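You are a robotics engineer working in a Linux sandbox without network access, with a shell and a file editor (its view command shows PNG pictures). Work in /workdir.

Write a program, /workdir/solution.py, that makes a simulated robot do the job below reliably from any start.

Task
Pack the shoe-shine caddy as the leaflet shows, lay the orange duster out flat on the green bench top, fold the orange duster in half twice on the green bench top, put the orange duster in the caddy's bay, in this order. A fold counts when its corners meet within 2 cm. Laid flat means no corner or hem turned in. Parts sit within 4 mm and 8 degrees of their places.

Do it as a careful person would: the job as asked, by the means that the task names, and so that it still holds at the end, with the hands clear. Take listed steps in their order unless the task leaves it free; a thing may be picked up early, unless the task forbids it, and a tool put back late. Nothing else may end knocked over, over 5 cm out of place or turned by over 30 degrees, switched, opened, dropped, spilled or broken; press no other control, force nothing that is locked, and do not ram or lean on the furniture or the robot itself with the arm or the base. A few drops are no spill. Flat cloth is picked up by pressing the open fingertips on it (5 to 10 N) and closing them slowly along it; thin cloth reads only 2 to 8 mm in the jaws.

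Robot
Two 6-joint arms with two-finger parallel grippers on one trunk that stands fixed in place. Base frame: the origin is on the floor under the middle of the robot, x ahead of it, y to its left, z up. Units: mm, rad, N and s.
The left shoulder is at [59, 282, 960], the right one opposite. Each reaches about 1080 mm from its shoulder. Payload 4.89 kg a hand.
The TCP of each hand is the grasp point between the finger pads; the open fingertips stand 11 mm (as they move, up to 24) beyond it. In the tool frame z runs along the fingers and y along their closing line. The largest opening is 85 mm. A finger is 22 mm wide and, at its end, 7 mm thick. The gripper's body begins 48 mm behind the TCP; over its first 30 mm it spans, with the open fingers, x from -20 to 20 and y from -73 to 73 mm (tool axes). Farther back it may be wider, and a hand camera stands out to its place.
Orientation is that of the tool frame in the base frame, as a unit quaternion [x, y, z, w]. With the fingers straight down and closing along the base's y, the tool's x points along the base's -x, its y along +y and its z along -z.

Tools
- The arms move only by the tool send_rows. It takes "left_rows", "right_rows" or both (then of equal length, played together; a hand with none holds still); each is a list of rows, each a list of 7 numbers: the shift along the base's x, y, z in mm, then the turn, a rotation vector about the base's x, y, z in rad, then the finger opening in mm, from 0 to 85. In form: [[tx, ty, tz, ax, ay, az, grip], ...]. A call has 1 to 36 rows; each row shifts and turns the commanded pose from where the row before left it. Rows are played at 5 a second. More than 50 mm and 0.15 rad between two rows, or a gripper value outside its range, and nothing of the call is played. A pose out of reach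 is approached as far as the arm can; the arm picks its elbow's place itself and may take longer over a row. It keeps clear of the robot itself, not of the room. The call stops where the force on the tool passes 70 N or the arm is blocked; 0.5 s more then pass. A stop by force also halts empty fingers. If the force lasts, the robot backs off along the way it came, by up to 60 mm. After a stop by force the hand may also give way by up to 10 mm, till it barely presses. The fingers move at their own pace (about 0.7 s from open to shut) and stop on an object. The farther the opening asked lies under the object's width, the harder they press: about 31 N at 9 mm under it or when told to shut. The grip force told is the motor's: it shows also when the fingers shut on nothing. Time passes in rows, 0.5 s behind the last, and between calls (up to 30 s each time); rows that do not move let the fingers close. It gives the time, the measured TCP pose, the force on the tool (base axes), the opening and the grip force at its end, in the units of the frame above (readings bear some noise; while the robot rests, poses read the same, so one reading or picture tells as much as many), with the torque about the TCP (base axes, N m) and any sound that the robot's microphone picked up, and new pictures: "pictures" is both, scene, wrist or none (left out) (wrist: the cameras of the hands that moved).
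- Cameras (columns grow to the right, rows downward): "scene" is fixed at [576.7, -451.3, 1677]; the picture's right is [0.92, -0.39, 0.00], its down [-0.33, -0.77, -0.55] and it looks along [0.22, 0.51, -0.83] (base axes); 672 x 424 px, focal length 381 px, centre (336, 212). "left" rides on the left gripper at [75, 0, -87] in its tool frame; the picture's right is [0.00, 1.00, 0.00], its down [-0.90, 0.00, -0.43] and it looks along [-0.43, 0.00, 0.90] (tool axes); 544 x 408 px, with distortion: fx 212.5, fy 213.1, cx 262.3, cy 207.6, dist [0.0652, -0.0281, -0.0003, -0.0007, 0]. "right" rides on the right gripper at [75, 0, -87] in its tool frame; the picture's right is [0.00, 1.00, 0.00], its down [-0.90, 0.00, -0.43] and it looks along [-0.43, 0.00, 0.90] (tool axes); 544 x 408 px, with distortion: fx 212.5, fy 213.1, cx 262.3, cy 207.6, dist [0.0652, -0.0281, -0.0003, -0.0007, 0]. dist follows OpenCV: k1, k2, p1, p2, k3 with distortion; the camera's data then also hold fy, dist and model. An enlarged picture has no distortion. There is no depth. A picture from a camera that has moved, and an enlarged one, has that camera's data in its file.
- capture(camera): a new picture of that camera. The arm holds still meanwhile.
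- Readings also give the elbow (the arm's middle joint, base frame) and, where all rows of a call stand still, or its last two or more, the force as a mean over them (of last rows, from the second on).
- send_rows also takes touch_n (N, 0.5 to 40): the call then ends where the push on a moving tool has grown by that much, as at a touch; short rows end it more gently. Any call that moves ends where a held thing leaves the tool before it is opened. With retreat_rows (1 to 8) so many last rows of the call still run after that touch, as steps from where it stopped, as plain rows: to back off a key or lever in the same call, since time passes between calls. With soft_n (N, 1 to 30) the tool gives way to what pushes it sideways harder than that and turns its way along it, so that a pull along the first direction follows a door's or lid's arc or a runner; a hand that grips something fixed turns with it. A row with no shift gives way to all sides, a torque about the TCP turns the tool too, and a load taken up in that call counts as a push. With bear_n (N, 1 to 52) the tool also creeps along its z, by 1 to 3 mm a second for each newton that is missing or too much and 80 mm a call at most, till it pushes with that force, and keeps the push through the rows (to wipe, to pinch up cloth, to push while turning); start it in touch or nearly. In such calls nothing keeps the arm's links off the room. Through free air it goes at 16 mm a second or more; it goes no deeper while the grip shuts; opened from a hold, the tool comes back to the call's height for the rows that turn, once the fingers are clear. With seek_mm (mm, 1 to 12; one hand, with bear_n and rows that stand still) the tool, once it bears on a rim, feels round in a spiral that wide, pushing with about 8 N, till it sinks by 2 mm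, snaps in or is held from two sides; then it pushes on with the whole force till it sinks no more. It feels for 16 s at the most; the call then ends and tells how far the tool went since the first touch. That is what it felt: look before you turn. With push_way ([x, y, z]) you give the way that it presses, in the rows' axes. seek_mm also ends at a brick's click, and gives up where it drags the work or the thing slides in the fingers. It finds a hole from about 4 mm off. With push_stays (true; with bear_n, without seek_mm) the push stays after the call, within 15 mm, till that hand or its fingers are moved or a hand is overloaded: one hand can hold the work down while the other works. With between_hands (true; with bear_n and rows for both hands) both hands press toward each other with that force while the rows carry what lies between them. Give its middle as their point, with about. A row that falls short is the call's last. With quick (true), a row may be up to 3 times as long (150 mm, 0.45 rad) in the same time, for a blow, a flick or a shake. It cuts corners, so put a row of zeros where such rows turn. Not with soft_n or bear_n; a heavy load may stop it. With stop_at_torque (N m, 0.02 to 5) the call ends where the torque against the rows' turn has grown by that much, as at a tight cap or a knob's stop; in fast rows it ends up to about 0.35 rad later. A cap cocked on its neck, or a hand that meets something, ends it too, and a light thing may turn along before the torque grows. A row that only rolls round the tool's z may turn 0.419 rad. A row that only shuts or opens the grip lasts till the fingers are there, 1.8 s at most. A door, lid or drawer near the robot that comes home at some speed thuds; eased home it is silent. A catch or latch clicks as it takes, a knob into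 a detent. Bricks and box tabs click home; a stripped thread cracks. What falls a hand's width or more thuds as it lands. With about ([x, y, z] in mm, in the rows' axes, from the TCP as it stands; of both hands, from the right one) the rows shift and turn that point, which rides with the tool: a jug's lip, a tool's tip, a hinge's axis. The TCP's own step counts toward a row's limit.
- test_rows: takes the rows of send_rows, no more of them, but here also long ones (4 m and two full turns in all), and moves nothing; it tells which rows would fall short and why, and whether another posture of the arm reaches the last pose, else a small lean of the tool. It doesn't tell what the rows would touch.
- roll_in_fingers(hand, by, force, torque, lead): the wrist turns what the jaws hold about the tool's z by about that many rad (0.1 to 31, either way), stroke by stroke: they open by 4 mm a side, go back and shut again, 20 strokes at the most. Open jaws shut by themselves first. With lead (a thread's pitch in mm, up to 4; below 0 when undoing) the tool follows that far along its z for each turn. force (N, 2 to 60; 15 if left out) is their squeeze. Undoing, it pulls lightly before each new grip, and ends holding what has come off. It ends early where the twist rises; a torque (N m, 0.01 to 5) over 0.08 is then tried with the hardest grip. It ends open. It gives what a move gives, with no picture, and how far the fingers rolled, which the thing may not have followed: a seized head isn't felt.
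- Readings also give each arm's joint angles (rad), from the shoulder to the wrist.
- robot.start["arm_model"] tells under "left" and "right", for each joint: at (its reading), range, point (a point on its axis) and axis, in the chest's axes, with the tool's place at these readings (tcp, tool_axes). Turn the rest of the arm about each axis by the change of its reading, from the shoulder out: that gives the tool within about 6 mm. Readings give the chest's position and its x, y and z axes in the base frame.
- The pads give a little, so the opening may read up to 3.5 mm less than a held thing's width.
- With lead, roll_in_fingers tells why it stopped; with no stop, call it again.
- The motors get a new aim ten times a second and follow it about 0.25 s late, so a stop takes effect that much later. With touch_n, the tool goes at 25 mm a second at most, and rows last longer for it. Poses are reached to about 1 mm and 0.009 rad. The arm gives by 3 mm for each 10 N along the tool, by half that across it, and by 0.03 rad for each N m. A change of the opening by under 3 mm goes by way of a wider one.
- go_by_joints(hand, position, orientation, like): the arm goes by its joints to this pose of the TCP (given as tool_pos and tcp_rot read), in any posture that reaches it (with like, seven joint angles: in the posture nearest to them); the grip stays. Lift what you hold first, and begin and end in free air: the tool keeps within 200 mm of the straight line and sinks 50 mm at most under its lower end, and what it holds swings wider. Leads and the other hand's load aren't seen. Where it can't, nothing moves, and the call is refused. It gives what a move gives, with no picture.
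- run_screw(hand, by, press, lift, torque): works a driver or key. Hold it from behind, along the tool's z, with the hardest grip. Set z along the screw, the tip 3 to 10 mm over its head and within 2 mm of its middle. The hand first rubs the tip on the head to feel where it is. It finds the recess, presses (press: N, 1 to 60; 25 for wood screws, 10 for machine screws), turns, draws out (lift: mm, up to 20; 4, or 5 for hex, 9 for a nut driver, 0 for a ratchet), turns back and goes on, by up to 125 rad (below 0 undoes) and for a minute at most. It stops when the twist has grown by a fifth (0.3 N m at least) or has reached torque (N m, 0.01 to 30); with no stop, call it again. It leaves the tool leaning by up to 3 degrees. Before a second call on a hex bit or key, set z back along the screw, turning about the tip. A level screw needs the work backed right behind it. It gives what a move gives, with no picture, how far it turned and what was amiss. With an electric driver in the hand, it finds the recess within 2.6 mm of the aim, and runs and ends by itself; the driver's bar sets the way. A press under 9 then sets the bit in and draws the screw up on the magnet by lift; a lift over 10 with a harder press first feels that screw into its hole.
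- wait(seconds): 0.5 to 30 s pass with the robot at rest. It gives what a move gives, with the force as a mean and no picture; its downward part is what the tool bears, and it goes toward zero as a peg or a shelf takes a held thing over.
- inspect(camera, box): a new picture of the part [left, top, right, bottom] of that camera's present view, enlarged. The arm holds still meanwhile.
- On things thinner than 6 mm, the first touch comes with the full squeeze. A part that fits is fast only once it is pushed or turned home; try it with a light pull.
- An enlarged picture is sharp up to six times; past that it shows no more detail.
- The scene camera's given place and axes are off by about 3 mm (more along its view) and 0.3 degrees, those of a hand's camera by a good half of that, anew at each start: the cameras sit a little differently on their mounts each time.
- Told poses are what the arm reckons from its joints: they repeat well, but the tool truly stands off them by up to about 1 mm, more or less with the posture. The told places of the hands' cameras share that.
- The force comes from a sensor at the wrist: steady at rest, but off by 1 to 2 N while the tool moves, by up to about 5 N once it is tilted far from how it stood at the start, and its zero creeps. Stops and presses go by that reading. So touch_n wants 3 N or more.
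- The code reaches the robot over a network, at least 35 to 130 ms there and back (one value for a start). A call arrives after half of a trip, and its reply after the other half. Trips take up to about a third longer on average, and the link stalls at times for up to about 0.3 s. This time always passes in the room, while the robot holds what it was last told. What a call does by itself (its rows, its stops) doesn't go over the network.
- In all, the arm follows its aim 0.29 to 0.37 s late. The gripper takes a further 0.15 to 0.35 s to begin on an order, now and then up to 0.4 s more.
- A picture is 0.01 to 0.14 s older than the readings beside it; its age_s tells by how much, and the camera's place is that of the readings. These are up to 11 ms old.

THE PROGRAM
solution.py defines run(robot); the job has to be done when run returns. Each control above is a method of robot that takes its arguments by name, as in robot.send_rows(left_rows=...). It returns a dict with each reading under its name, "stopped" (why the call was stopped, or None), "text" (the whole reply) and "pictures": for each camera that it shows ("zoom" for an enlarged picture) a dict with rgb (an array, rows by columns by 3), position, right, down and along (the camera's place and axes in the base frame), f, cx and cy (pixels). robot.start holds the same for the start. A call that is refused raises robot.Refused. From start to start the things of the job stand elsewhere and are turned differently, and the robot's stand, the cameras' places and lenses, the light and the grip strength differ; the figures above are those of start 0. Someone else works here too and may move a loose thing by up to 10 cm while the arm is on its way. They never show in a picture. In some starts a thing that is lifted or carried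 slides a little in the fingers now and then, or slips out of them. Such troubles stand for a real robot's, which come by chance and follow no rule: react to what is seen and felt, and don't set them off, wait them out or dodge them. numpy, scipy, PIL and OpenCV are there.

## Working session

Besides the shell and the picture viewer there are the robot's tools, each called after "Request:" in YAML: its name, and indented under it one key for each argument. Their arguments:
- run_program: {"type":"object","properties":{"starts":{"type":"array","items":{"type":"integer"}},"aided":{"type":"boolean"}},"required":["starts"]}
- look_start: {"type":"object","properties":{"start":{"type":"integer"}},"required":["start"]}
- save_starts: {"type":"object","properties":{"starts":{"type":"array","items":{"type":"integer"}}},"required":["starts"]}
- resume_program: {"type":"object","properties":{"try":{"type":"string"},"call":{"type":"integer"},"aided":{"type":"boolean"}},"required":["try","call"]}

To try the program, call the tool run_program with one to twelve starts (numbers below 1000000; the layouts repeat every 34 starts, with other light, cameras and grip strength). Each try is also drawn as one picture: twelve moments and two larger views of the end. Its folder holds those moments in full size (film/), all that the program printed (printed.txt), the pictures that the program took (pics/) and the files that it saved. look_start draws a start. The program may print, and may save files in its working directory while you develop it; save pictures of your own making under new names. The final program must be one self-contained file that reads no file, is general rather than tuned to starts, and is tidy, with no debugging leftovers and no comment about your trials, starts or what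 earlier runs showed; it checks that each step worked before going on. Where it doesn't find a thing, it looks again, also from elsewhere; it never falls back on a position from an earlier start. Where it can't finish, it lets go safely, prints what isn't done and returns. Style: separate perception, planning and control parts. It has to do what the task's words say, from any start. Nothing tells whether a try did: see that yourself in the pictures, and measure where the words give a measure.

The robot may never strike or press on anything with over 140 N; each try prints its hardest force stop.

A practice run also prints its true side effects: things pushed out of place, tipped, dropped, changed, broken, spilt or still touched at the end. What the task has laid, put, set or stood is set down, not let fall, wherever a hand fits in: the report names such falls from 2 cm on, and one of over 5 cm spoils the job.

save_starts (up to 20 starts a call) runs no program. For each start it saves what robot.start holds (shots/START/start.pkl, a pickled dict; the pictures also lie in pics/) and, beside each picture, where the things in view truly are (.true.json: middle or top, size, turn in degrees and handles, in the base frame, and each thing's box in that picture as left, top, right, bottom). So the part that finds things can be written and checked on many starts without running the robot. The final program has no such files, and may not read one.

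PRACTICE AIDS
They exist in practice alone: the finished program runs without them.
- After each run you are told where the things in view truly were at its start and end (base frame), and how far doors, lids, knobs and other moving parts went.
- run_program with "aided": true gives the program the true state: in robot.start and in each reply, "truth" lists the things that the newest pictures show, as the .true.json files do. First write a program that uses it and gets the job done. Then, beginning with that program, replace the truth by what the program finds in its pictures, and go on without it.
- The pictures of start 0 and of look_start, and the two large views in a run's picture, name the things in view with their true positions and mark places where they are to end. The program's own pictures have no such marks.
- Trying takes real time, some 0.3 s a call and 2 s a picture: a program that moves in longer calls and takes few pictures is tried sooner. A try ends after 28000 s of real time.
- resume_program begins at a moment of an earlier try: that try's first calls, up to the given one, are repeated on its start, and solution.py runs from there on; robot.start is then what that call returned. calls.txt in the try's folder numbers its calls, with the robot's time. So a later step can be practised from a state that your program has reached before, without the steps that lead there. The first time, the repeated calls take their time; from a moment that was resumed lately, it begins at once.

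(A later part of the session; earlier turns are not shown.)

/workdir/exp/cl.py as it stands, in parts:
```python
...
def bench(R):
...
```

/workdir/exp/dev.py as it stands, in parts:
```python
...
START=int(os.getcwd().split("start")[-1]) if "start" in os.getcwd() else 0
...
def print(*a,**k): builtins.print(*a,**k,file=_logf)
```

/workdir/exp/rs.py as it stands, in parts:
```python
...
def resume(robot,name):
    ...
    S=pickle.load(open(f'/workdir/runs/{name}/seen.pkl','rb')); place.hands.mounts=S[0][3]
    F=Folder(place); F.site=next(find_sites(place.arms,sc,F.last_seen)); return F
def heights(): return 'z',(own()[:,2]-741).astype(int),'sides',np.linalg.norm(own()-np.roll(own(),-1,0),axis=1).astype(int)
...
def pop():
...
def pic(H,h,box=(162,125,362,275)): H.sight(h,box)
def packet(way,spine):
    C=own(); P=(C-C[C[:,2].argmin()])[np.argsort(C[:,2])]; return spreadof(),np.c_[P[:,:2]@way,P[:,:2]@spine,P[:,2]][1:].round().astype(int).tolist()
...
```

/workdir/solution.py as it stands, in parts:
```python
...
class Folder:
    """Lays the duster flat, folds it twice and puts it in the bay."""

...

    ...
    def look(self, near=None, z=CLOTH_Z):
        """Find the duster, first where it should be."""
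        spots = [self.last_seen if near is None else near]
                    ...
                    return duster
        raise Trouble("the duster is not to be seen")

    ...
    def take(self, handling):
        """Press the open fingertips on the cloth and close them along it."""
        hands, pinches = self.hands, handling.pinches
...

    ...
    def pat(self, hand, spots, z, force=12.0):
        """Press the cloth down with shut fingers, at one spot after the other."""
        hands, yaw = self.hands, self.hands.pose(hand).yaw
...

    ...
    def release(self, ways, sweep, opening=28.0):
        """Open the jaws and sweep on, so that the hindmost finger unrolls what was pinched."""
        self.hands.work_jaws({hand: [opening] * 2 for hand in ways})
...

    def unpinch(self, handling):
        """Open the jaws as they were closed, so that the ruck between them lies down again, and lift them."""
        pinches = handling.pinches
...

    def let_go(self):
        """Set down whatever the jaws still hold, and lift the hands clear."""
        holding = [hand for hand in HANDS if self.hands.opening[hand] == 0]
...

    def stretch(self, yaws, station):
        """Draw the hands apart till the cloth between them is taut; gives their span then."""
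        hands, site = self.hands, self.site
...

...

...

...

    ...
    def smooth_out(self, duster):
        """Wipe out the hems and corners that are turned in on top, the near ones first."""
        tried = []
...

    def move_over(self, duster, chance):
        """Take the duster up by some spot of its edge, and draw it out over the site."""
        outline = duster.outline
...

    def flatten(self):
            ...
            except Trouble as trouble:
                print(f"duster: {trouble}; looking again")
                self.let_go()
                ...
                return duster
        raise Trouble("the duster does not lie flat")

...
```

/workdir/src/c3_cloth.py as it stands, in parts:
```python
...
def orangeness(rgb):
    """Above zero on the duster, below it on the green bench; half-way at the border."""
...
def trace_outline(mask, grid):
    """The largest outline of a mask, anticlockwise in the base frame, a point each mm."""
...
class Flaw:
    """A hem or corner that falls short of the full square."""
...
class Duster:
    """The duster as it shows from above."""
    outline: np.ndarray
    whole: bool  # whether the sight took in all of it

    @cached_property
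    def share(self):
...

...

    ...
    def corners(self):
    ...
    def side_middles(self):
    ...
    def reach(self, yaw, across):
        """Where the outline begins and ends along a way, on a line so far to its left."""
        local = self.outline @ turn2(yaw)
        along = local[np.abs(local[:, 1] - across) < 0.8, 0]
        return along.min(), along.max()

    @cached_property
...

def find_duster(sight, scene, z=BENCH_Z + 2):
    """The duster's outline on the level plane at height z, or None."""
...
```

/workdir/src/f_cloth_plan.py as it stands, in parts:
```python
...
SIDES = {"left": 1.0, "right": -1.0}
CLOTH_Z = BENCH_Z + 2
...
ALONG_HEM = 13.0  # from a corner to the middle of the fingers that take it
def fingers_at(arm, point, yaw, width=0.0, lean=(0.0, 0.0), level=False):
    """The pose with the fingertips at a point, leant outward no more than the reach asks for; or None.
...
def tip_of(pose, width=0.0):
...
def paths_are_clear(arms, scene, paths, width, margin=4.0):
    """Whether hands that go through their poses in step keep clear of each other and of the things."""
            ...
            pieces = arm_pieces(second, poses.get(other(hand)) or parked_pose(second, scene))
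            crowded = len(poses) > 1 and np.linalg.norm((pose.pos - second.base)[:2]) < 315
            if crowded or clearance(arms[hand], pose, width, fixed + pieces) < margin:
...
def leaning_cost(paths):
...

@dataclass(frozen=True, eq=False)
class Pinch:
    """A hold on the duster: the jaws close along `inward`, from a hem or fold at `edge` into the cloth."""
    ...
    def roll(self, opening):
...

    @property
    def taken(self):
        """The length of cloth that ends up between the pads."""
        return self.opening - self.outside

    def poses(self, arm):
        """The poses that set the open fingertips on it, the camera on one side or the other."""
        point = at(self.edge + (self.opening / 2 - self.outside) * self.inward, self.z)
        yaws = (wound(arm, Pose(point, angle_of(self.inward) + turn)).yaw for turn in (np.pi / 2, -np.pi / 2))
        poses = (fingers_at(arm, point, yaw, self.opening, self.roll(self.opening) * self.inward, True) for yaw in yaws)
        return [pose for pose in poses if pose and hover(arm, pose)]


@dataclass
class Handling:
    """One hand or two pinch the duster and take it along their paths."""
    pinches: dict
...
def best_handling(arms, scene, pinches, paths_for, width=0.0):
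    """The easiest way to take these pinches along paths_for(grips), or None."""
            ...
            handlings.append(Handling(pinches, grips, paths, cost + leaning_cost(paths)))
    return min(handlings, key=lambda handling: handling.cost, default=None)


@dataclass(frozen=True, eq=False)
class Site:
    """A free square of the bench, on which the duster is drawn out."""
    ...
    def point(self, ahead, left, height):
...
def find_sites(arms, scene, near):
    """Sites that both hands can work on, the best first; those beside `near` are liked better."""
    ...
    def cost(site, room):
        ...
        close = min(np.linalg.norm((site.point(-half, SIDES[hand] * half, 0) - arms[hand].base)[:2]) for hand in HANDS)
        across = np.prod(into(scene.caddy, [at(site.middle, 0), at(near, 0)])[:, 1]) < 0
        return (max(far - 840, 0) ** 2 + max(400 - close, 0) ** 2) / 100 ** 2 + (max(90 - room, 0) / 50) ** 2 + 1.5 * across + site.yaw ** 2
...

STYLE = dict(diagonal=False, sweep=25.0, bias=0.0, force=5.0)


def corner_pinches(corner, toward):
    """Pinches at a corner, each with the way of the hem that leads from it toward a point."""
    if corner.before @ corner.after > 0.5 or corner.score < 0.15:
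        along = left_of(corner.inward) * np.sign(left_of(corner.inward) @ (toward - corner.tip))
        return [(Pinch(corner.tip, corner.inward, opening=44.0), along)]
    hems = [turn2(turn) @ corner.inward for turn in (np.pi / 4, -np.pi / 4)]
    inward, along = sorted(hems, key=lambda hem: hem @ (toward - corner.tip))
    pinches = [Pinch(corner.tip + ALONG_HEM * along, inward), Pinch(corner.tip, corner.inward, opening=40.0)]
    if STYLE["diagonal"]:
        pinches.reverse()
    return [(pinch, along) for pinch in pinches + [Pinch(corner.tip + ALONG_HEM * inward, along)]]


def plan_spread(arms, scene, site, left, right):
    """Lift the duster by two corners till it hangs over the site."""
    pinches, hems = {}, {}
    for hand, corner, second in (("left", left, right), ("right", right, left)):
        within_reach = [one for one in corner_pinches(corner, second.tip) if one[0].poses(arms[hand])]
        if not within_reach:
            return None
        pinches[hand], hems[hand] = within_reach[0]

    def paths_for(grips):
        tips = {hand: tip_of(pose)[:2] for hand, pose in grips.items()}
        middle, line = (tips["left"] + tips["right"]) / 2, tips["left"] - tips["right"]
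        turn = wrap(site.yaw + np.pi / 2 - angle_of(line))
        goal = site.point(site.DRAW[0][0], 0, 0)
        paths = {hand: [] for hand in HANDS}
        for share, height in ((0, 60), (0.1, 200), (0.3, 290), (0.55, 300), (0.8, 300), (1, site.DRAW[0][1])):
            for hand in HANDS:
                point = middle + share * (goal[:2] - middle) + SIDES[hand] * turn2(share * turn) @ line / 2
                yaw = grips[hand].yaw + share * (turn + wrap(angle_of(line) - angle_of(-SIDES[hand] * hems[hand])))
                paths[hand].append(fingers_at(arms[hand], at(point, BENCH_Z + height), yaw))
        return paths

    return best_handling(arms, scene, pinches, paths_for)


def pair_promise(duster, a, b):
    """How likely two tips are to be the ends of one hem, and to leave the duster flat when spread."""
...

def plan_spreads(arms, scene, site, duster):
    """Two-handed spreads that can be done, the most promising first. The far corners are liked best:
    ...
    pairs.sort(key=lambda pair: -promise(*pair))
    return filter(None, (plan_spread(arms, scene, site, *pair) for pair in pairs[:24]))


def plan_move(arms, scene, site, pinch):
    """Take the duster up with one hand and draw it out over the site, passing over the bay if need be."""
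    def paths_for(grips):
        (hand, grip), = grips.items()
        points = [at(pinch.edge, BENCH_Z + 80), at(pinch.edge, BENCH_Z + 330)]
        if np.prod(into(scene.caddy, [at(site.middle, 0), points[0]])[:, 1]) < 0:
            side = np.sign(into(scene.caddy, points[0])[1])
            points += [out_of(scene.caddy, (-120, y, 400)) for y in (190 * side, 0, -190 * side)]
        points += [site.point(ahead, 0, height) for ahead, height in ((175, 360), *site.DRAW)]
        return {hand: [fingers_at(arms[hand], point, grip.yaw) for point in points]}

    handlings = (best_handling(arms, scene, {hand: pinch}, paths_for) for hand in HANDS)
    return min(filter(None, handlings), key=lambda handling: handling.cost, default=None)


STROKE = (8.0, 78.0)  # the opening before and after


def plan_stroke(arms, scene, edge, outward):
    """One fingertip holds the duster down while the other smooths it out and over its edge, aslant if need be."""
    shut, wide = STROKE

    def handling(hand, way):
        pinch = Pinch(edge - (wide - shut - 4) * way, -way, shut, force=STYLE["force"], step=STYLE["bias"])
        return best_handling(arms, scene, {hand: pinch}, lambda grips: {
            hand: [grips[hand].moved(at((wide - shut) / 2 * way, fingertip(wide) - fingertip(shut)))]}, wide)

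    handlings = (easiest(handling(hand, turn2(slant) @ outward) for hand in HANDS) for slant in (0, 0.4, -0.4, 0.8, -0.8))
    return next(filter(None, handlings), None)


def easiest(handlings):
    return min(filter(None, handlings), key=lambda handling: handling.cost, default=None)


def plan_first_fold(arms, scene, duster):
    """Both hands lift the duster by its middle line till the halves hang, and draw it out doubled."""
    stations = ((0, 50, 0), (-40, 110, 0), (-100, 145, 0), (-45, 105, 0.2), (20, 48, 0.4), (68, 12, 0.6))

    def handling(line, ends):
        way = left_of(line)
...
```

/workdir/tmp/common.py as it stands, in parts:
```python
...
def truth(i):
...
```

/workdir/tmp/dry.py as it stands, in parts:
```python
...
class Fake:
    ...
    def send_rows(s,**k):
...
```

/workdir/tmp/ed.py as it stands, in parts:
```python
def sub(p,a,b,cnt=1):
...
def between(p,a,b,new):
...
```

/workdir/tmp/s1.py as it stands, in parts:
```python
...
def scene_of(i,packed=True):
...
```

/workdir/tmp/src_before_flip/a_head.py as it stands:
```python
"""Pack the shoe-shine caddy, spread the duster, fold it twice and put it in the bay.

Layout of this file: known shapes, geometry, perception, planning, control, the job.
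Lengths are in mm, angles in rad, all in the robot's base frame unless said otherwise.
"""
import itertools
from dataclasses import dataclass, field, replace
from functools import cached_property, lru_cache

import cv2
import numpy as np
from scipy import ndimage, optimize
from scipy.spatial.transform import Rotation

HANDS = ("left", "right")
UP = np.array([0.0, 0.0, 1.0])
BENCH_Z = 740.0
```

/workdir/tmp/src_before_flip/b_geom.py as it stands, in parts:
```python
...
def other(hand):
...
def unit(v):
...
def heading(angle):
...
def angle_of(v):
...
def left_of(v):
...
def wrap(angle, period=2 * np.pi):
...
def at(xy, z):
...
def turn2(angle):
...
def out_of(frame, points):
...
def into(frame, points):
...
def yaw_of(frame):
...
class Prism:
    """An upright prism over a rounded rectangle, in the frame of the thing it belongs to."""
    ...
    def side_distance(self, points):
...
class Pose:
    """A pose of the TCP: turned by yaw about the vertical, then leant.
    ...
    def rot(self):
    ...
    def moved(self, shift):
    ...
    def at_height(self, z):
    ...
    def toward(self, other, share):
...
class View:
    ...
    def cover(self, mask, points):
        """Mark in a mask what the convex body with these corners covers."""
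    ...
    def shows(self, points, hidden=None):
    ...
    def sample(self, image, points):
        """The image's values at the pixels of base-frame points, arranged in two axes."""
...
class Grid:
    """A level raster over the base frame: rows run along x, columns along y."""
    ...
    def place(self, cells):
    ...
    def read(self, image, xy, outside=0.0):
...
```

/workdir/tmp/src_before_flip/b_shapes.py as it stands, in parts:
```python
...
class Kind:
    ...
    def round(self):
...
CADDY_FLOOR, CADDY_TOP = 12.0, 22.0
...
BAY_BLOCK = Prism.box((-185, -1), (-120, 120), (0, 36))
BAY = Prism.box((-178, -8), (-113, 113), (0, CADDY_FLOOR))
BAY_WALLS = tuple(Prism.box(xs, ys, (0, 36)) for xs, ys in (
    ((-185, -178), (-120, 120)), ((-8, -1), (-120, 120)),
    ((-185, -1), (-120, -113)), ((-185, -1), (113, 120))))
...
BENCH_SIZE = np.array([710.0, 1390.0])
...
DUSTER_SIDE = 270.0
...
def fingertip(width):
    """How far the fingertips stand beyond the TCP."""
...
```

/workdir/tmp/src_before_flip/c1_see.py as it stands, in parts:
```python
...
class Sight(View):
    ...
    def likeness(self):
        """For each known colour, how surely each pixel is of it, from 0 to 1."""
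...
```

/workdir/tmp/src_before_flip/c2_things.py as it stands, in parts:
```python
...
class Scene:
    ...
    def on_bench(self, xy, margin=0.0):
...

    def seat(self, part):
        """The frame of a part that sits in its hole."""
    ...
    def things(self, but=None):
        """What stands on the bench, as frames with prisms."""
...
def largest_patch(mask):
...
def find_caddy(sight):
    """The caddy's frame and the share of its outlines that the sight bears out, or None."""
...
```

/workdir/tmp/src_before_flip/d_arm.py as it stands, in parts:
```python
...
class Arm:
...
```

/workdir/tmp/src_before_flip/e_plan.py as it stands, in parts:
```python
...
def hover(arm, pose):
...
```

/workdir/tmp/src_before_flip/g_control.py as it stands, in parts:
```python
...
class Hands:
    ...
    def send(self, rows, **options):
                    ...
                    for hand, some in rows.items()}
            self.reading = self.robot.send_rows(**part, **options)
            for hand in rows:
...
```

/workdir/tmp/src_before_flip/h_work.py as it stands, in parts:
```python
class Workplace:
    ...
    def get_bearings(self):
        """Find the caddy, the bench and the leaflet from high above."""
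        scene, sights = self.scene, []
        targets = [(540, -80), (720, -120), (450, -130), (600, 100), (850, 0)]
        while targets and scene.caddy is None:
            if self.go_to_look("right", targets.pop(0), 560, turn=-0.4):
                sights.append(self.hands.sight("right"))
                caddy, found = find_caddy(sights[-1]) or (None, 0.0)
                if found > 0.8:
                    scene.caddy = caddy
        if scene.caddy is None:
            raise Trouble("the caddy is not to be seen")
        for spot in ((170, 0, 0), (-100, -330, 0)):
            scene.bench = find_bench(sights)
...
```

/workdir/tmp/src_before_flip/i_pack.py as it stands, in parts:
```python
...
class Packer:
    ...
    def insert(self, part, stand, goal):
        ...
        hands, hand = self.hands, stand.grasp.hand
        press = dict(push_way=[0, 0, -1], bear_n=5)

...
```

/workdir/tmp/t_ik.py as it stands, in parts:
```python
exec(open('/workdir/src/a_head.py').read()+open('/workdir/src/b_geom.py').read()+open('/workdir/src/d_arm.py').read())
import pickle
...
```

```bash
cd /workdir/tmp; cp -r ../src src_before_pipeline; python3 - <<'E'
from ed import *
sub('src/h_work.py','''        scene, sights = self.scene, []
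        targets = [(540, -80), (720, -120), (450, -130), (600, 100), (850, 0)]
        while targets and scene.caddy is None:
            if self.go_to_look("right", targets.pop(0), 560, turn=-0.4):
                sights.append(self.hands.sight("right"))
                caddy, found = find_caddy(sights[-1]) or (None, 0.0)
                if found > 0.8:
                    scene.caddy = caddy
        if scene.caddy is None:
            raise Trouble("the caddy is not to be seen")
''','''        scene, sights, best = self.scene, [], 0.65
        for target in ((540, -80), (720, -120), (450, -130), (600, 100), (850, 0)):
            if best < 0.8 and self.go_to_look("right", target, 560, turn=-0.4):
                sights.append(self.hands.sight("right"))
                caddy, found = find_caddy(sights[-1]) or (None, 0.0)
                if found > best:
                    scene.caddy, best = caddy, found
        if scene.caddy is None:
            raise Trouble("the caddy is not to be seen")
''')
sub('src/c2_things.py','''    def seat(self, part):''','''    def floor_at(self, xy):
        """The height of the bay's floor over the bay, else of the bench."""
        return BENCH_Z + CADDY_FLOOR * (BAY.side_distance(into(self.caddy, at(xy, 0))) < 0)

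    def side_of(self, xy):
        """1 to the caddy's left, -1 to its right, 0 in line with it."""
        y = into(self.caddy, at(xy, 0))[1]
        return np.sign(y) * (abs(y) > BAY_BLOCK.half_width)

    def seat(self, part):''')
# perception
sub('src/c3_cloth.py','''        local = self.outline @ turn2(yaw)
        along = local[np.abs(local[:, 1] - across) < 0.8, 0]
''','''        local = self.outline @ turn2(yaw)
        off = np.abs(local[:, 1] - across)
        along = local[off < off.min() + 1.0, 0]
''')
sub('src/c3_cloth.py','''    whole: bool  # whether the sight took in all of it

''','''    whole: bool = True  # whether the sight took in all of it

    @staticmethod
    def oblong(middle, way, length, width):
        """How it would show, neatly folded."""
        rim = Prism(length / 2, width / 2, 0, 0).rim(0)[:, :2]
        outline = np.linspace(rim, np.roll(rim, -1, 0), 100, endpoint=False).swapaxes(0, 1).reshape(-1, 2)
        return Duster(middle + outline @ turn2(angle_of(way)).T)

''')
sub('src/c3_cloth.py','''    @property
    def open(self):''','''    def misfit(self, length, width):
        """By how much its sides and diagonals differ from those of an oblong, at the most."""
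        return max(np.abs(np.sort(self.sides) - (width, width, length, length)).max(),
                   np.abs(self.diagonals - np.hypot(length, width)).max())

    @property
    def open(self):''')
between('src/c3_cloth.py','def find_duster(',None,'''def find_duster(sight, scene, z):
    """The duster's outline on the level plane at height z, or None."""
    hidden, wooden = sight.hidden.copy(), np.zeros_like(sight.hidden)
    for frame, piece in scene.things():
        sight.cover(wooden if piece in (BAY, *BAY_WALLS) else hidden, out_of(frame, piece.corners))
    orange = sight.likeness["orange"]
    dye = orange + (sight.likeness["brown"] + sight.likeness["red"]) * (1 - wooden)  # shaded wood looks brown
    border = np.where(wooden, orange - 0.4, orangeness(sight.rgb) - 0.03)

    def dyed_patch(grid, iterations):
        points = grid.points(z)
        dyed = (sight.sample(dye, points) > 0.5) & sight.shows(points, hidden) & scene.on_bench(points[..., :2], -3)
        return largest_patch(ndimage.binary_opening(dyed, iterations=iterations)), points

    coarse = Grid(scene.bench - 20, scene.bench + BENCH_SIZE, 4.0)
    patch, points = dyed_patch(coarse, 1)
    if sight.sample(orange, points)[patch].sum() * coarse.step ** 2 < 2000:
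        return None
    grid = Grid(points[patch].min(0)[:2] - 120, points[patch].max(0)[:2] + 120, 1.0)
    patch, points = dyed_patch(grid, 2)
    mask = ndimage.binary_dilation(patch, iterations=4) & (sight.sample(border, points) > 0)
    mask = ndimage.binary_opening(ndimage.binary_fill_holes(ndimage.binary_closing(mask, iterations=2)))
    outline = trace_outline(mask, grid)
    cut = ndimage.binary_dilation(mask, iterations=3) & ~sight.shows(points)
    return None if outline is None else Duster(outline, not cut.any())
''')
f='src/f_cloth_plan.py'
sub(f,'crowded = len(poses) > 1 and np.linalg.norm','crowded = np.linalg.norm')
sub(f,'''    @property
    def force(self):
        return max(pinch.force for pinch in self.pinches.values())
''','''    @property
    def force(self):
        return max(pinch.force for pinch in self.pinches.values())

    @property
    def way(self):
        return next(iter(self.pinches.values())).inward


def by_ease(plans):
    return sorted(filter(None, plans), key=lambda plan: plan.cost)


def easiest(plans):
    return next(iter(by_ease(plans)), None)
''')
sub(f,'''    return min(handlings, key=lambda handling: handling.cost, default=None)


@dataclass(frozen=True, eq=False)
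class Site''','''    return easiest(handlings)


@dataclass(frozen=True, eq=False)
class Site''')
sub(f,'across = np.prod(into(scene.caddy, [at(site.middle, 0), at(near, 0)])[:, 1]) < 0','across = scene.side_of(site.middle) != scene.side_of(near)')
between(f,'STYLE = dict(','def pair_promise(','''def corner_pinches(corner, toward):
    """Pinches at a corner, the best first, each with the way of the hem that leads from it toward a point."""
    if corner.before @ corner.after > 0.5 or corner.score < 0.15:
        along = left_of(corner.inward) * np.sign(left_of(corner.inward) @ (toward - corner.tip))
        return [(Pinch(corner.tip, corner.inward, opening), along) for opening in (44.0, 54.0)]
    hems = [turn2(turn) @ corner.inward for turn in (np.pi / 4, -np.pi / 4)]
    inward, along = sorted(hems, key=lambda hem: hem @ (toward - corner.tip))
    pinches = (Pinch(corner.tip + ALONG_HEM * along, inward), Pinch(corner.tip, corner.inward, 44.0),
               Pinch(corner.tip + ALONG_HEM * inward, along))
    return [(pinch, along) for pinch in pinches]


def plan_spread(arms, scene, site, left, right, misses):
    """Lift the duster by two corners till it hangs over the site, and draw it out there.
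    A hand that has missed a corner tries another pinch."""
    pinches, hems = {}, {}
    for hand, corner, second in (("left", left, right), ("right", right, left)):
        within_reach = [one for one in corner_pinches(corner, second.tip) if one[0].poses(arms[hand])]
        if not within_reach:
            return None
        pinches[hand], hems[hand] = within_reach[misses[hand] % len(within_reach)]

    def paths_for(grips):
        tips = {hand: tip_of(pose)[:2] for hand, pose in grips.items()}
        middle, line = (tips["left"] + tips["right"]) / 2, tips["left"] - tips["right"]
        turn = wrap(site.yaw + np.pi / 2 - angle_of(line))
        turns = {hand: turn + wrap(angle_of(line) - angle_of(-SIDES[hand] * hems[hand])) for hand in HANDS}
        goal = site.point(site.DRAW[0][0], 0, 0)[:2]
        lift = {hand: [fingers_at(arms[hand], at(middle + share * (goal - middle) + SIDES[hand] * turn2(share * turn) @ line / 2,
                                                 BENCH_Z + height), grips[hand].yaw + share * turns[hand])
                       for share, height in ((0, 60), (0.1, 200), (0.3, 290), (0.55, 300), (0.8, 300))] for hand in HANDS}
        draw = site.paths(arms, {hand: grips[hand].yaw + turns[hand] for hand in HANDS}, np.linalg.norm(line), site.DRAW)
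        return {hand: lift[hand] + draw[hand] for hand in HANDS}

    return best_handling(arms, scene, pinches, paths_for)


''')
sub(f,'def plan_spreads(arms, scene, site, duster):','def plan_spreads(arms, scene, site, duster, misses):')
sub(f,'''    return filter(None, (plan_spread(arms, scene, site, *pair) for pair in pairs[:24]))''','''    beside = scene.side_of(duster.middle) == scene.side_of(site.middle)
    return filter(None, (plan_spread(arms, scene, site, *pair, misses) for pair in pairs[:24] if beside))''')
between(f,'def plan_move(',None,'''def plan_move(arms, scene, site, pinch):
    """Take the duster up with one hand and draw it out over the site, passing over the bay if need be."""
    def handling(hand, aside):
        points = [at(pinch.edge, BENCH_Z + 80), at(pinch.edge, BENCH_Z + 330)]
        sides = scene.side_of(pinch.edge), scene.side_of(site.middle)
        if sides[0] != sides[1]:
            points += [out_of(scene.caddy, (-120, 190 * side, 400)) for side in (sides[0], 0, sides[1])]
        points += [site.point(ahead, aside * SIDES[hand], height) for ahead, height in ((70, 370), (20, 230), (-40, 110), (-110, 14))]
        pans = np.array([angle_of(point - arms[hand].base) for point in points])
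        return best_handling(arms, scene, {hand: pinch}, lambda grips: {
            hand: [fingers_at(arms[hand], point, grips[hand].yaw + pan) for point, pan in zip(points, pans - pans[0])]})

    return easiest(handling(hand, aside) for hand in HANDS for aside in (0, 70))


@dataclass
class Wipe:
    """One hand holds the duster down while the other strokes it outward with shut fingers."""
    holder: str
    pin: Pose
    strokes: list  # the first and the last pose of each
    cost: float

    JAWS = 3.0


WIPE = dict(lean=0.15, force=4.0)


def plan_wipe(arms, scene, duster, way, spots):
    """A wipe from inside the cloth to beyond some spots of its rim, or None."""
    rim = np.mean([spot for spot, _ in spots], 0)
    pinned = rim - 220 * way - 0.4 * ((rim - duster.middle) @ left_of(way)) * left_of(way)

    def wipe(holder, turn, camera, apart):
        arm, wiper = arms[holder], other(holder)
        pin = fingers_at(arm, at(pinned, CLOTH_Z), angle_of(pinned - arm.base[:2]) + turn, lean=apart * way)
        strokes = []
        for spot, depth in spots:
            out = unit(spot - pinned)
            yaw = wound(arms[wiper], Pose(at(spot, 0), angle_of(out) + camera)).yaw
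            strokes.append([fingers_at(arms[wiper], at(spot + ahead * out, CLOTH_Z), yaw, lean=-max(apart, WIPE["lean"]) * out)
                            for ahead in (-2 * depth - 16, 12)])
        poses = [pose for stroke in strokes for pose in stroke]
        if pin is None or None in poses:
            return None
        paths = {holder: [hover(arm, pin)] + [pin] * len(poses), wiper: [hover(arms[wiper], poses[0]), *poses]}
        if not paths_are_clear(arms, scene, paths, Wipe.JAWS, 8):
            return None
        return Wipe(holder, pin, strokes, leaning_cost(paths) + abs(turn) / 20
                    + sum(strain(arms[hand], pose) for hand, path in paths.items() for pose in path[-2:]) / 8)

    choices = list(itertools.product(HANDS, (0.0, 1.2, -1.2), (np.pi / 2, -np.pi / 2, 0.0, np.pi)))
    wipes = (easiest(wipe(*choice, apart) for choice in choices if (abs(np.sin(choice[2])) > 0.5) == broadside)
             for apart in (0.0, 0.35) for broadside in (True, False))
    return next(filter(None, wipes), None)


def plan_wipes(arms, scene, duster, flaw):
    """One wipe for the whole flaw, or else one for each of its spots that can be reached."""
    whole = plan_wipe(arms, scene, duster, flaw.way, flaw.spots)
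    singles = (plan_wipe(arms, scene, duster, flaw.way, [spot]) for spot in flaw.spots if len(flaw.spots) > 1)
    return [whole] if whole else list(filter(None, singles))


def plan_first_fold(arms, scene, duster):
    """Both hands lift the duster by its middle line till the halves hang, and draw it out doubled.
    It is done in a way that leaves the second fold within reach; or None."""
    stations = ((0, 50, 0), (-40, 110, 0), (-100, 145, 0), (-45, 105, 0.2), (20, 48, 0.4), (68, 12, 0.6))

    def handling(line, ends):
        way = left_of(line)
        pinches = {hand: Pinch(spot, way, 38.0, 19.0, even=True) for hand, spot in ends.items()}
        return best_handling(arms, scene, pinches, lambda grips: {
            hand: [fingers_at(arms[hand], at(ends[hand] + ahead * way, CLOTH_Z + height), grip.yaw, lean=-pitch * way)
                   for ahead, height, pitch in stations] for hand, grip in grips.items()})

    def leads_on(fold):
        return any(plan_second_folds(arms, scene, Duster.oblong(duster.middle, fold.way, DUSTER_SIDE / 2, DUSTER_SIDE), fold.way))

    middles = duster.side_middles
    lines = ((a, b, unit(b - a)) for a, b in zip(middles, np.roll(middles, 2, 0)))
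    folds = by_ease(handling(line, dict(zip(hands, (a + 30 * line, b - 30 * line))))
                    for a, b, line in lines for hands in (HANDS, HANDS[::-1]))
    return next(filter(leads_on, folds), None)


TURN = dict(opening=57.0, outside=5.0, force=12.0, pitch=0.8, low=14.0, short=5.0, high=0.85, shift=12.0, step=1.3)


def plan_second_folds(arms, scene, duster, spine):
    """One hand takes both layers at a short end and turns it over like a page.
    Gives the ways to do so that leave the bay within reach, the easiest first."""
    def handling(hand, start, end):
        way, half = unit(end - start), np.linalg.norm(end - start) / 2
        start = start + TURN["shift"] * spine
        pinch = Pinch(start, way, TURN["opening"], TURN["outside"], TURN["force"], step=TURN["step"])
        radius = half - pinch.taken
        stations = [(half - radius * np.cos(np.pi * share) - TURN["short"] * share,
                     (TURN["low"] - 2) * share + TURN["high"] * radius * np.sin(np.pi * share), TURN["pitch"] * share)
                    for share in np.linspace(0, 1, 9)[1:]]
        return best_handling(arms, scene, {hand: pinch}, lambda grips: {
            hand: [fingers_at(arms[hand], at(start + ahead * way, CLOTH_Z + height), grips[hand].yaw, lean=-pitch * way)
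                   for ahead, height, pitch in stations]})

    def leads_on(fold):
        packet = Duster.oblong(duster.middle + DUSTER_SIDE / 4 * fold.way, spine, DUSTER_SIDE / 2, DUSTER_SIDE / 2)
        return plan_stow(arms, scene, packet, fold.way - spine)

    ends = duster.side_middles[int(duster.sides[1] < duster.sides[0])::2]
    return filter(leads_on, by_ease(easiest(handling(hand, *pair) for hand in HANDS) for pair in (ends, ends[::-1])))


STOW = dict(slant=0.7, opening=50.0, outside=6.0, force=12.0, step=3.0)


def plan_stow(arms, scene, duster, loose):
    """Pinch the folded duster where its four corners meet, on the side `loose`, carry it to the bay
    and draw it out there, square to the walls."""
    middle, tip = duster.tips.mean(0), duster.tips[(duster.tips @ loose).argmax()]
    pinch = Pinch(tip, unit(middle - tip), STOW["opening"], STOW["outside"], STOW["force"], step=STOW["step"])
    held = tip + pinch.taken * pinch.inward
    hanging = ((duster.outline - held) @ pinch.inward).max()

    def handling(hand, turn):
        back = turn2(turn) @ pinch.inward
        end = out_of(scene.caddy, at(BAY.middle, 0))[:2] + turn2(turn) @ (held - middle)
        draw = [at(end + STOW["slant"] * min(height - 9, hanging) * back, BENCH_Z + CADDY_FLOOR + height)
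                for height in (hanging + 75, hanging + 9, hanging / 2, 9)]
        lift = [at(held + ahead * pinch.inward, BENCH_Z + z)
                for ahead, z in ((5, 30), (0.3 * hanging, hanging), (0.3 * hanging, hanging + 90))]
        stations = [(point, 0) for point in lift] + [((lift[-1] + draw[0]) / 2, 0.5)] + [(point, 1) for point in draw]
        return best_handling(arms, scene, {hand: pinch}, lambda grips: {
            hand: [fingers_at(arms[hand], point, grips[hand].yaw + share * turn) for point, share in stations]})

    turns = wrap(yaw_of(scene.caddy) + np.arange(4) * np.pi / 2 - angle_of(duster.tips[1] - duster.tips[0]))
    return easiest(handling(hand, turn) for hand in HANDS for turn in turns)
''')
E
cat > /workdir/src/j_cloth.py <<'E'


# ======================================================================================
# The job: the duster
# ======================================================================================

class ClothHands:
    """What the hands do with cloth: pinch, carry, release, wipe and pat."""

    def __init__(self, place):
        self.place, self.hands, self.arms = place, place.hands, place.arms
        self.misses = dict.fromkeys(HANDS, 0)  # pinches in a row that each hand has lost

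    def press_down(self, openings, force, **options):
        for _ in range(3):
            self.hands.work_jaws({hand: [opening] * 4 for hand, opening in openings.items()},
                                 bear_n=force, push_way=-UP, **options)
            if min(self.hands.force(hand)[2] for hand in openings) > 0.6 * force:
                break

    def lower(self, poses, openings, touch):
        self.hands.move({hand: [pose.moved(25 * UP)] for hand, pose in poses.items()}, opening=openings)
        self.hands.move({hand: [pose.moved(3 * UP)] for hand, pose in poses.items()}, step=8, touch_n=touch)

    def slide_jaws(self, handling, last=9.0, step=3.3):
        """Narrow the openings while pressing down."""
        count = 1 + int(min(pinch.opening - last for pinch in handling.pinches.values()) / step)
        rows = {}
        for hand, pinch in handling.pinches.items():
            widths = np.linspace(pinch.opening, last, count)
            rows[hand] = np.array([[*pinch.inward * (not pinch.even) * (a - b) / 2, fingertip(b) - fingertip(a),
                                    *left_of(pinch.inward) * (pinch.roll(a) - pinch.roll(b)), 0, b]
                                   for a, b in zip(widths, widths[1:])])
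        self.hands.send(rows, bear_n=handling.force, push_way=-UP)

    def take(self, handling):
        """Press the open fingertips on the cloth and close them along it."""
        hands, grips = self.hands, handling.grips
        openings = {hand: pinch.opening for hand, pinch in handling.pinches.items()}
        note("plan", None, handling)
        self.place.bring({hand: hover(self.arms[hand], grip) for hand, grip in grips.items()}, max(openings.values()))
        self.lower(grips, openings, 10)
        self.press_down(openings, handling.force)
        self.slide_jaws(handling)
        hands.work_jaws({hand: [0] for hand in grips})
        for _ in range(3):
            if min(hands.squeeze(hand) for hand in grips) < 12:
                hands.send({hand: np.tile([0, 0, 0.4, 0, 0, 0, 0], (4, 1)) for hand in grips})
        note("pinched", None, handling)
        self.check_hold(grips)

    def holds(self, hand):
        return self.hands.opening[hand] == 0 and self.hands.width(hand) > 0.8

    def check_hold(self, hands):
        empty = [hand for hand in hands if not self.holds(hand)]
        for hand in empty:
            self.misses[hand] += 1
        if empty:
            raise Trouble("it is not in the jaws")

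    def carry(self, paths, step=35):
        try:
            self.place.follow(paths, step=step, rest=2)
        finally:
            self.check_hold(paths)

    def release(self, ways, sweep, opening):
        """Open the jaws and sweep on, so that the hindmost finger unrolls what was pinched."""
        self.hands.work_jaws({hand: [opening] * 2 for hand in ways})
        paths = {}
        for hand, way in ways.items():
            pose = self.hands.pose(hand)
            tip = tip_of(pose, opening)
            paths[hand] = [fingers_at(self.arms[hand], tip + at(ahead * way, rise), pose.yaw, opening, pose.lean) or pose
                           for ahead, rise in ((sweep, 0), (sweep + 8, 25), (sweep, 90))]
        self.hands.move(paths, step=18)

    def withdraw(self, hand):
        """Open the jaws a little and draw the fingers back along themselves."""
        self.hands.work_jaws({hand: [26, 26]})
        pose = self.hands.pose(hand)
        self.hands.move({hand: [pose.moved(-45 * pose.rot[:, 2])]}, step=15)
        self.place.rise(hand, 60)

    def unpinch(self, handling):
        """Open the jaws as they were closed, so that the ruck between them lies down again, and lift them."""
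        hands, rows = self.hands, {}
        for hand, pinch in handling.pinches.items():
            inward = turn2(hands.pose(hand).yaw - handling.grips[hand].yaw) @ pinch.inward
            rows[hand] = np.array([[*-inward * pinch.opening / 8, 0, 0, 0, 0, share * pinch.opening]
                                   for share in (0.3, 0.55, 0.8, 1.05)])
        hands.send(rows)
        hands.move({hand: [hands.pose(hand).moved(30 * UP)] for hand in rows}, step=15)
        for hand in rows:
            self.place.rise(hand, 60)

    def wipe(self, wipe):
        hands, holder, wiper = self.hands, wipe.holder, other(wipe.holder)
        firsts = {holder: wipe.pin, wiper: wipe.strokes[0][0]}
        self.place.bring({hand: hover(self.arms[hand], pose) for hand, pose in firsts.items()}, wipe.JAWS)
        self.lower({holder: wipe.pin}, {holder: wipe.JAWS}, 8)
        self.press_down({holder: wipe.JAWS}, 14, push_stays=True)
        for first, last in wipe.strokes:
            self.lower({wiper: first}, {wiper: wipe.JAWS}, 4)
            self.press_down({wiper: wipe.JAWS}, WIPE["force"])
            hands.move({wiper: [last.moved((hands.pose(wiper).pos - first.pos) * UP)]}, step=8, bear_n=WIPE["force"], push_way=-UP)
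            note("wiped", None, wipe)
            hands.move({wiper: [hands.pose(wiper).moved(28 * UP)]})
        for hand in (wiper, holder):
            self.place.rise(hand, 70)

    def pat(self, hand, spots, z, force=12.0):
        """Press the cloth down with shut fingers, at one spot after the other."""
        hands, yaw = self.hands, self.hands.pose(hand).yaw
        for pose in filter(None, (fingers_at(self.arms[hand], at(spot, z), yaw) for spot in spots)):
            hands.move({hand: [pose.moved(45 * UP), pose.moved(22 * UP)]}, opening={hand: 8.0}, step=25)
            hands.move({hand: [pose.moved(-8 * UP)]}, step=8, touch_n=force)
            hands.move({hand: [hands.pose(hand).moved(45 * UP)]}, step=25)

    def let_go(self, site):
        """Set down whatever the jaws still hold, and lift the hands clear."""
        hands = self.hands
        if holding := [hand for hand in HANDS if self.holds(hand)]:
            hand = max(holding, key=hands.width)
            hands.work_jaws({other(hand): [40, 40]})
            if hands.pose(hand).pos[2] > BENCH_Z + 70:
                self.place.rise(other(hand), 60)
                self.place.park(other(hand))
                hands.move({hand: plan_lowering(self.arms, self.place.scene, site, hand, hands.pose(hand))}, step=35, rest=2)
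        hands.work_jaws({hand: [40, 40] for hand in HANDS})
        for hand in HANDS:
            if hands.pose(hand).pos[2] < BENCH_Z + 100:
                self.place.rise(hand, 80)


class Folder:
    """Lays the duster flat, folds it twice and puts it in the bay."""

    ROUNDS, SPREADS = 5, 24
    FLAT = 8.0  # how far a hem or corner may fall short

    def __init__(self, place):
        self.place, self.hands, self.scene, self.arms = place, place.hands, place.scene, place.arms
        self.cloth = ClothHands(place)
        self.expected = out_of(self.scene.caddy, (-30, 290, 0))[:2]
        self.site = None
        self.chance = np.random.default_rng(0)

    def look(self, thickness=2.0):
        """Find the duster, first where it should be."""
        spots = [self.expected] + [out_of(self.scene.caddy, (x, y, 0))[:2] for x, y in
                                   ((-30, 290), (-30, -290), (-60, 0), (-30, 560), (220, 400), (-30, -480), (220, -380))]
        for spot in spots:
            for distance in (420, 490):
                hand = self.place.nearer_hand(spot)
                aim = spot + 0.1 * distance * unit(self.arms[hand].base[:2] - spot)
                sights = self.place.look(hand, aim, distance) or self.place.look(other(hand), aim, distance)
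                duster = find_duster(sights[0], self.scene, self.scene.floor_at(spot) + thickness) if sights else None
                if duster is None:
                    break
                self.expected = spot = duster.middle
                if duster.whole or distance > 420:
                    note("seen", None, duster)
                    return duster
        raise Trouble("the duster is not to be seen")

    def recover(self, trouble):
        print(f"duster: {trouble}; looking again")
        self.cloth.let_go(self.site)

    def stretch(self, yaws, station):
        """Draw the hands apart till the cloth between them is taut; gives their span then."""
        hands, site = self.hands, self.site
        across = at(left_of(heading(site.yaw)), 0)

        def span():
            return (tip_of(hands.pose("left")) - tip_of(hands.pose("right"))) @ across

        def pull():
            return (hands.force("right") - hands.force("left")) @ across / 2

        slack = pull()
        for _ in range(6):
            paths = site.paths(self.arms, yaws, min(span() + 90, 375), [station])
            if span() > 370 or not paths_are_clear(self.arms, self.scene, paths, 0):
                break
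            hands.move(paths, step=2.5, touch_n=3)
            hands.work_jaws({hand: [0, 0, 0] for hand in HANDS})
            self.cloth.check_hold(HANDS)
            if pull() - slack > 1.5:
                return span() - (pull() - slack - 1.0) / 0.6
        return span()

    def spread(self, handling):
        site, cloth = self.site, self.cloth
        cloth.take(handling)
        cloth.carry({hand: path[:1 - len(site.DRAW)] for hand, path in handling.paths.items()})
        self.expected, cloth.misses = site.middle, dict.fromkeys(HANDS, 0)
        yaws = {hand: path[-1].yaw for hand, path in handling.paths.items()}
        draws = (site.paths(self.arms, yaws, span, site.DRAW) for span in np.arange(self.stretch(yaws, site.DRAW[0]), 90, -20))
        planned = {hand: path[-len(site.DRAW):] for hand, path in handling.paths.items()}
        cloth.carry(next((paths for paths in draws if paths_are_clear(self.arms, self.scene, paths, 30)), planned))
        if OPT["unpinch"]:
            cloth.unpinch(handling)
        else:
            cloth.release(dict.fromkeys(HANDS, -heading(site.yaw)), 0, 28)

    def move_over(self, duster):
        """Take the duster up by some spot of its edge, and draw it out over the site."""
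        outline = duster.outline
        for tried, i in enumerate(self.chance.integers(len(outline), size=40)):
            inward = left_of(unit(outline[(i + 12) % len(outline)] - outline[i - 12]))
            edge = outline[i] + 1.5 * max(tried - 10, 0) * inward
            pinch = Pinch(edge, inward, 50.0, z=self.scene.floor_at(edge) + 2)
            if handling := plan_move(self.arms, self.scene, self.site, pinch):
                self.cloth.take(handling)
                self.cloth.carry(handling.paths)
                self.cloth.unpinch(handling)
                self.expected = self.site.middle
                return
        raise Trouble("it can't be taken up")

    def smooth_out(self, duster):
        """Wipe out the hems and corners that are turned in on top, the near ones first."""
        tried = []
        while duster.open and len(tried) < 7:
            flaws = [flaw for flaw in duster.flaws if flaw.depth > self.FLAT
                     and all(flaw.way @ old.way < 0.9 or flaw.depth < old.depth - 3 for old in tried)]
            if not flaws:
                break
            flaw = max(flaws, key=lambda flaw: flaw.depth - 4 * flaw.way @ heading(self.site.yaw))
            tried.append(flaw)
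            wipes = plan_wipes(self.arms, self.scene, duster, flaw)
            note("flaw", None, flaw, self.site, wipes)
            for wipe in wipes:
                self.cloth.wipe(wipe)
            duster = self.look() if wipes else duster
        return duster

    def flatten(self):
        """Spread and wipe the duster till it lies flat; gives the plan of its first fold."""
        best, stale = 0.0, 0
        for count in range(self.SPREADS):
            duster = self.look()
            self.site = self.site or next(find_sites(self.arms, self.scene, duster.middle), None)
            if self.site is None:
                raise Trouble("there is no room to lay the duster out")
            try:
                duster = self.smooth_out(duster)
                if duster.turned_in <= self.FLAT + max(count - 10, 0) / 2 and (fold := plan_first_fold(self.arms, self.scene, duster)):
                    return fold
                best, stale = (duster.share, 0) if duster.share > min(best + 0.03, 0.85) else (best, stale + 1)
                spreads = list(itertools.islice(plan_spreads(self.arms, self.scene, self.site, duster, self.cloth.misses), 2))
                if spreads and stale < 4:
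                    self.spread(spreads[-1 if stale == 2 else 0])
                else:
                    best = 0.0
                    self.move_over(duster)
            except Trouble as trouble:
                self.recover(trouble)
        raise Trouble("the duster does not lie flat")

    def look_for_folded(self, length, thickness):
        duster = self.look(thickness)
        if duster.misfit(length, DUSTER_SIDE / 2) > 25:
            raise Trouble("it is not folded neatly")
        return duster

    def fold_once(self, handling):
        self.cloth.take(handling)
        self.cloth.carry(handling.paths, step=25)
        self.cloth.release(dict.fromkeys(HANDS, handling.way), 20, 22)

    def take_all_layers(self, handling, least):
        """Pinch and lift a little; tells whether the jaws are as wide as all layers make them, else puts it back."""
        (hand, path), = handling.paths.items()
        self.cloth.take(handling)
        self.cloth.carry({hand: path[:1]}, step=25)
        note("lifted", None, handling)
        if self.hands.width(hand) >= least:
            return True
        self.hands.move({hand: [path[0].toward(handling.grips[hand], 0.3).at_height(handling.grips[hand].pos[2] + 8)]}, step=15)
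        self.cloth.unpinch(handling)
        return False

    def fold_again(self, spine):
        """Fold the halved duster across its spine; gives the way that its end was turned."""
        for count in range(4):
            folds = list(plan_second_folds(self.arms, self.scene, self.look_for_folded(DUSTER_SIDE, 4), spine))
            note("fold1", None, spine)
            if not folds:
                break
            fold = folds[count % len(folds)]
            if self.take_all_layers(fold, 5.0):
                (hand, path), = fold.paths.items()
                self.cloth.carry({hand: path[1:]}, step=25)
                self.cloth.withdraw(hand)
                self.expected = self.expected + DUSTER_SIDE / 4 * fold.way
                return fold.way
        raise Trouble("both layers could not be turned over")

    def stow(self, way, spine):
        duster = self.look_for_folded(DUSTER_SIDE / 2, 8)
        note("fold2", None, way, spine)
        handling = plan_stow(self.arms, self.scene, duster, way - spine)
        if handling is None:
            raise Trouble("there is no way to the bay")
        self.cloth.take(handling)
        self.cloth.carry(handling.paths, step=25)
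        note("laid", None, handling)
        self.cloth.unpinch(handling)
        self.expected = out_of(self.scene.caddy, at(BAY.middle, 0))[:2]
        duster = self.look(8)
        note("stowed", None, handling, duster, self)
        if duster.misfit(DUSTER_SIDE / 2, DUSTER_SIDE / 2) > 25:
            raise Trouble("it is not folded neatly")

    def finish(self):
        for _ in range(self.ROUNDS):
            fold = self.flatten()
            note("flat")
            try:
                self.fold_once(fold)
                self.stow(self.fold_again(fold.way), fold.way)
                return
            except Trouble as trouble:
                self.recover(trouble)
        raise Trouble("the duster is not folded in the bay")


OPT = dict(unpinch=False)
E
cd /workdir/tmp; python3 - <<'E'
from ed import *
sub('src/f_cloth_plan.py','''@dataclass
class Wipe:''','''def plan_lowering(arms, scene, site, hand, start):
    """Poses that lay down what hangs from a hand: on the site if it can, else close by, else none."""
    tip = tip_of(start)
    inward = unit((arms[hand].base - tip)[:2])
    goals = [site.point(-60, aside * SIDES[hand], 0) for aside in (0, 70, 130)] + [tip[:2] + 60 * inward, tip]
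    paths = ([fingers_at(arms[hand], at(xy, z), start.yaw) for xy, z in
              (((tip[:2] + goal[:2]) / 2, tip[2]), (goal, BENCH_Z + 70), (goal, scene.floor_at(goal) + 14))] for goal in goals)
    return next((path for path in paths if paths_are_clear(arms, scene, {hand: path}, 40)), [start])


@dataclass
class Wipe:''')
sub('src/g_control.py','''            self.reading = self.robot.send_rows(**part, **options)''','''            self.reading = self.robot.send_rows(**part, **options)''')
import re
p='/workdir/src/j_cloth.py'; s=open(p).read(); s=s.replace('push_way=-UP','push_way=DOWN'); open(p,'w').write(s)
sub('src/a_head.py','BENCH_Z = 740.0','DOWN = [0, 0, -1]\nBENCH_Z = 740.0')
sub('src/i_pack.py','push_way=[0, 0, -1]','push_way=DOWN')
E
cat > /workdir/exp/c0.py <<'E'
SPY=PLACE=None; SEEN=[]; VERB=0; RNG=np.random.default_rng(START)
np.set_printoptions(precision=1,suppress=True,linewidth=200)
def own(): return np.array(SPY.truth['orange duster']['own_corners'])
def which(p):
    d=np.linalg.norm(own()[:,:2]-p[:2],axis=1); return f'{d.argmin()}' if d.min()<22 else '-'
def ints(a): return np.round(a).astype(int).tolist()
def gaps(way):
    C=own(); pairs=min(([(0,1),(2,3)],[(0,3),(1,2)]),key=lambda ps:sum(np.linalg.norm(C[i]-C[j]) for i,j in ps))
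    out=[]
    for i,j in sorted(pairs,key=lambda p:-C[p[0],1]):
        v=(C[i]-C[j])*np.sign(C[i,2]-C[j,2]+1e-3); out.append(ints([v[:2]@way,v[:2]@left_of(way),v[2]]))
    return out
def spreadof(): C=own(); return f'SPREAD {np.linalg.norm(C[:,None]-C,axis=2).max():.0f} xy {np.linalg.norm(C[:,None,:2]-C[:,:2],axis=2).max():.0f}'
def packet(way,spine):
    C=own(); P=(C-C[C[:,2].argmin()])[np.argsort(C[:,2])]; return spreadof(),ints(np.c_[P[:,:2]@way,P[:,:2]@spine,P[:,2]][1:])
def cloth_note(tag,part=None,*a):
    R=SPY; H=PLACE.hands; head=f"[{R.n}] {tag}"
    if tag=='seen':
        d=a[0]; t=R.truth['orange duster']; C=own(); SEEN.append((R.n,d.outline,t,PLACE.hands.mounts))
        if d.open: x=f"in {d.turned_in:.0f} true {ints(np.linalg.norm(C-np.roll(C,-1,0),axis=1)-270)} z {ints(C[:,2]-741)}"
        elif min(d.misfit(270,135),d.misfit(135,135))<25: x=f"{ints(np.r_[d.sides,d.diagonals])} top {t['top_z']}"
        else: x=' '.join(f'{which(k.tip)}:{k.score:.1f}' for k in d.corners[:4])
        print(head,f"{d.share:.2f}/{t['lies_open']}",x,'' if d.whole else 'CUT')
    elif tag=='plan': cloth_note.plan=' '.join(f"{h[0]}:{which(p.edge)}" for h,p in a[0].pinches.items())
    elif tag=='pinched': print(head,cloth_note.plan,*[f"w{H.width(h)} g{H.squeeze(h):.0f}" for h,p in a[0].pinches.items()])
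    elif tag in('laid','lifted'): print(head,*[f"{h[0]} w{H.width(h)}" for h in a[0].pinches])
    elif tag=='flaw': print('    wipe',f"{np.degrees(wrap(angle_of(a[0].way)-a[1].yaw)):.0f}deg",ints([d for _,d in a[0].spots]),[(w.holder[0],round(w.cost,1)) for w in a[2]])
    elif tag=='wiped' and VERB: print(head,H.force(a[0].holder),H.force(other(a[0].holder)),H.pose(other(a[0].holder)).pos)
    elif tag=='flat': print('FLAT')
    elif tag=='fold1': print('FOLD1',*gaps(a[0]))
    elif tag=='fold2': print('FOLD2',*packet(*a))
    elif tag=='stowed':
        hd,d,F=a; (h,p),=hd.pinches.items(); w=-turn2(hd.paths[h][-1].yaw-hd.grips[h].yaw)@p.inward
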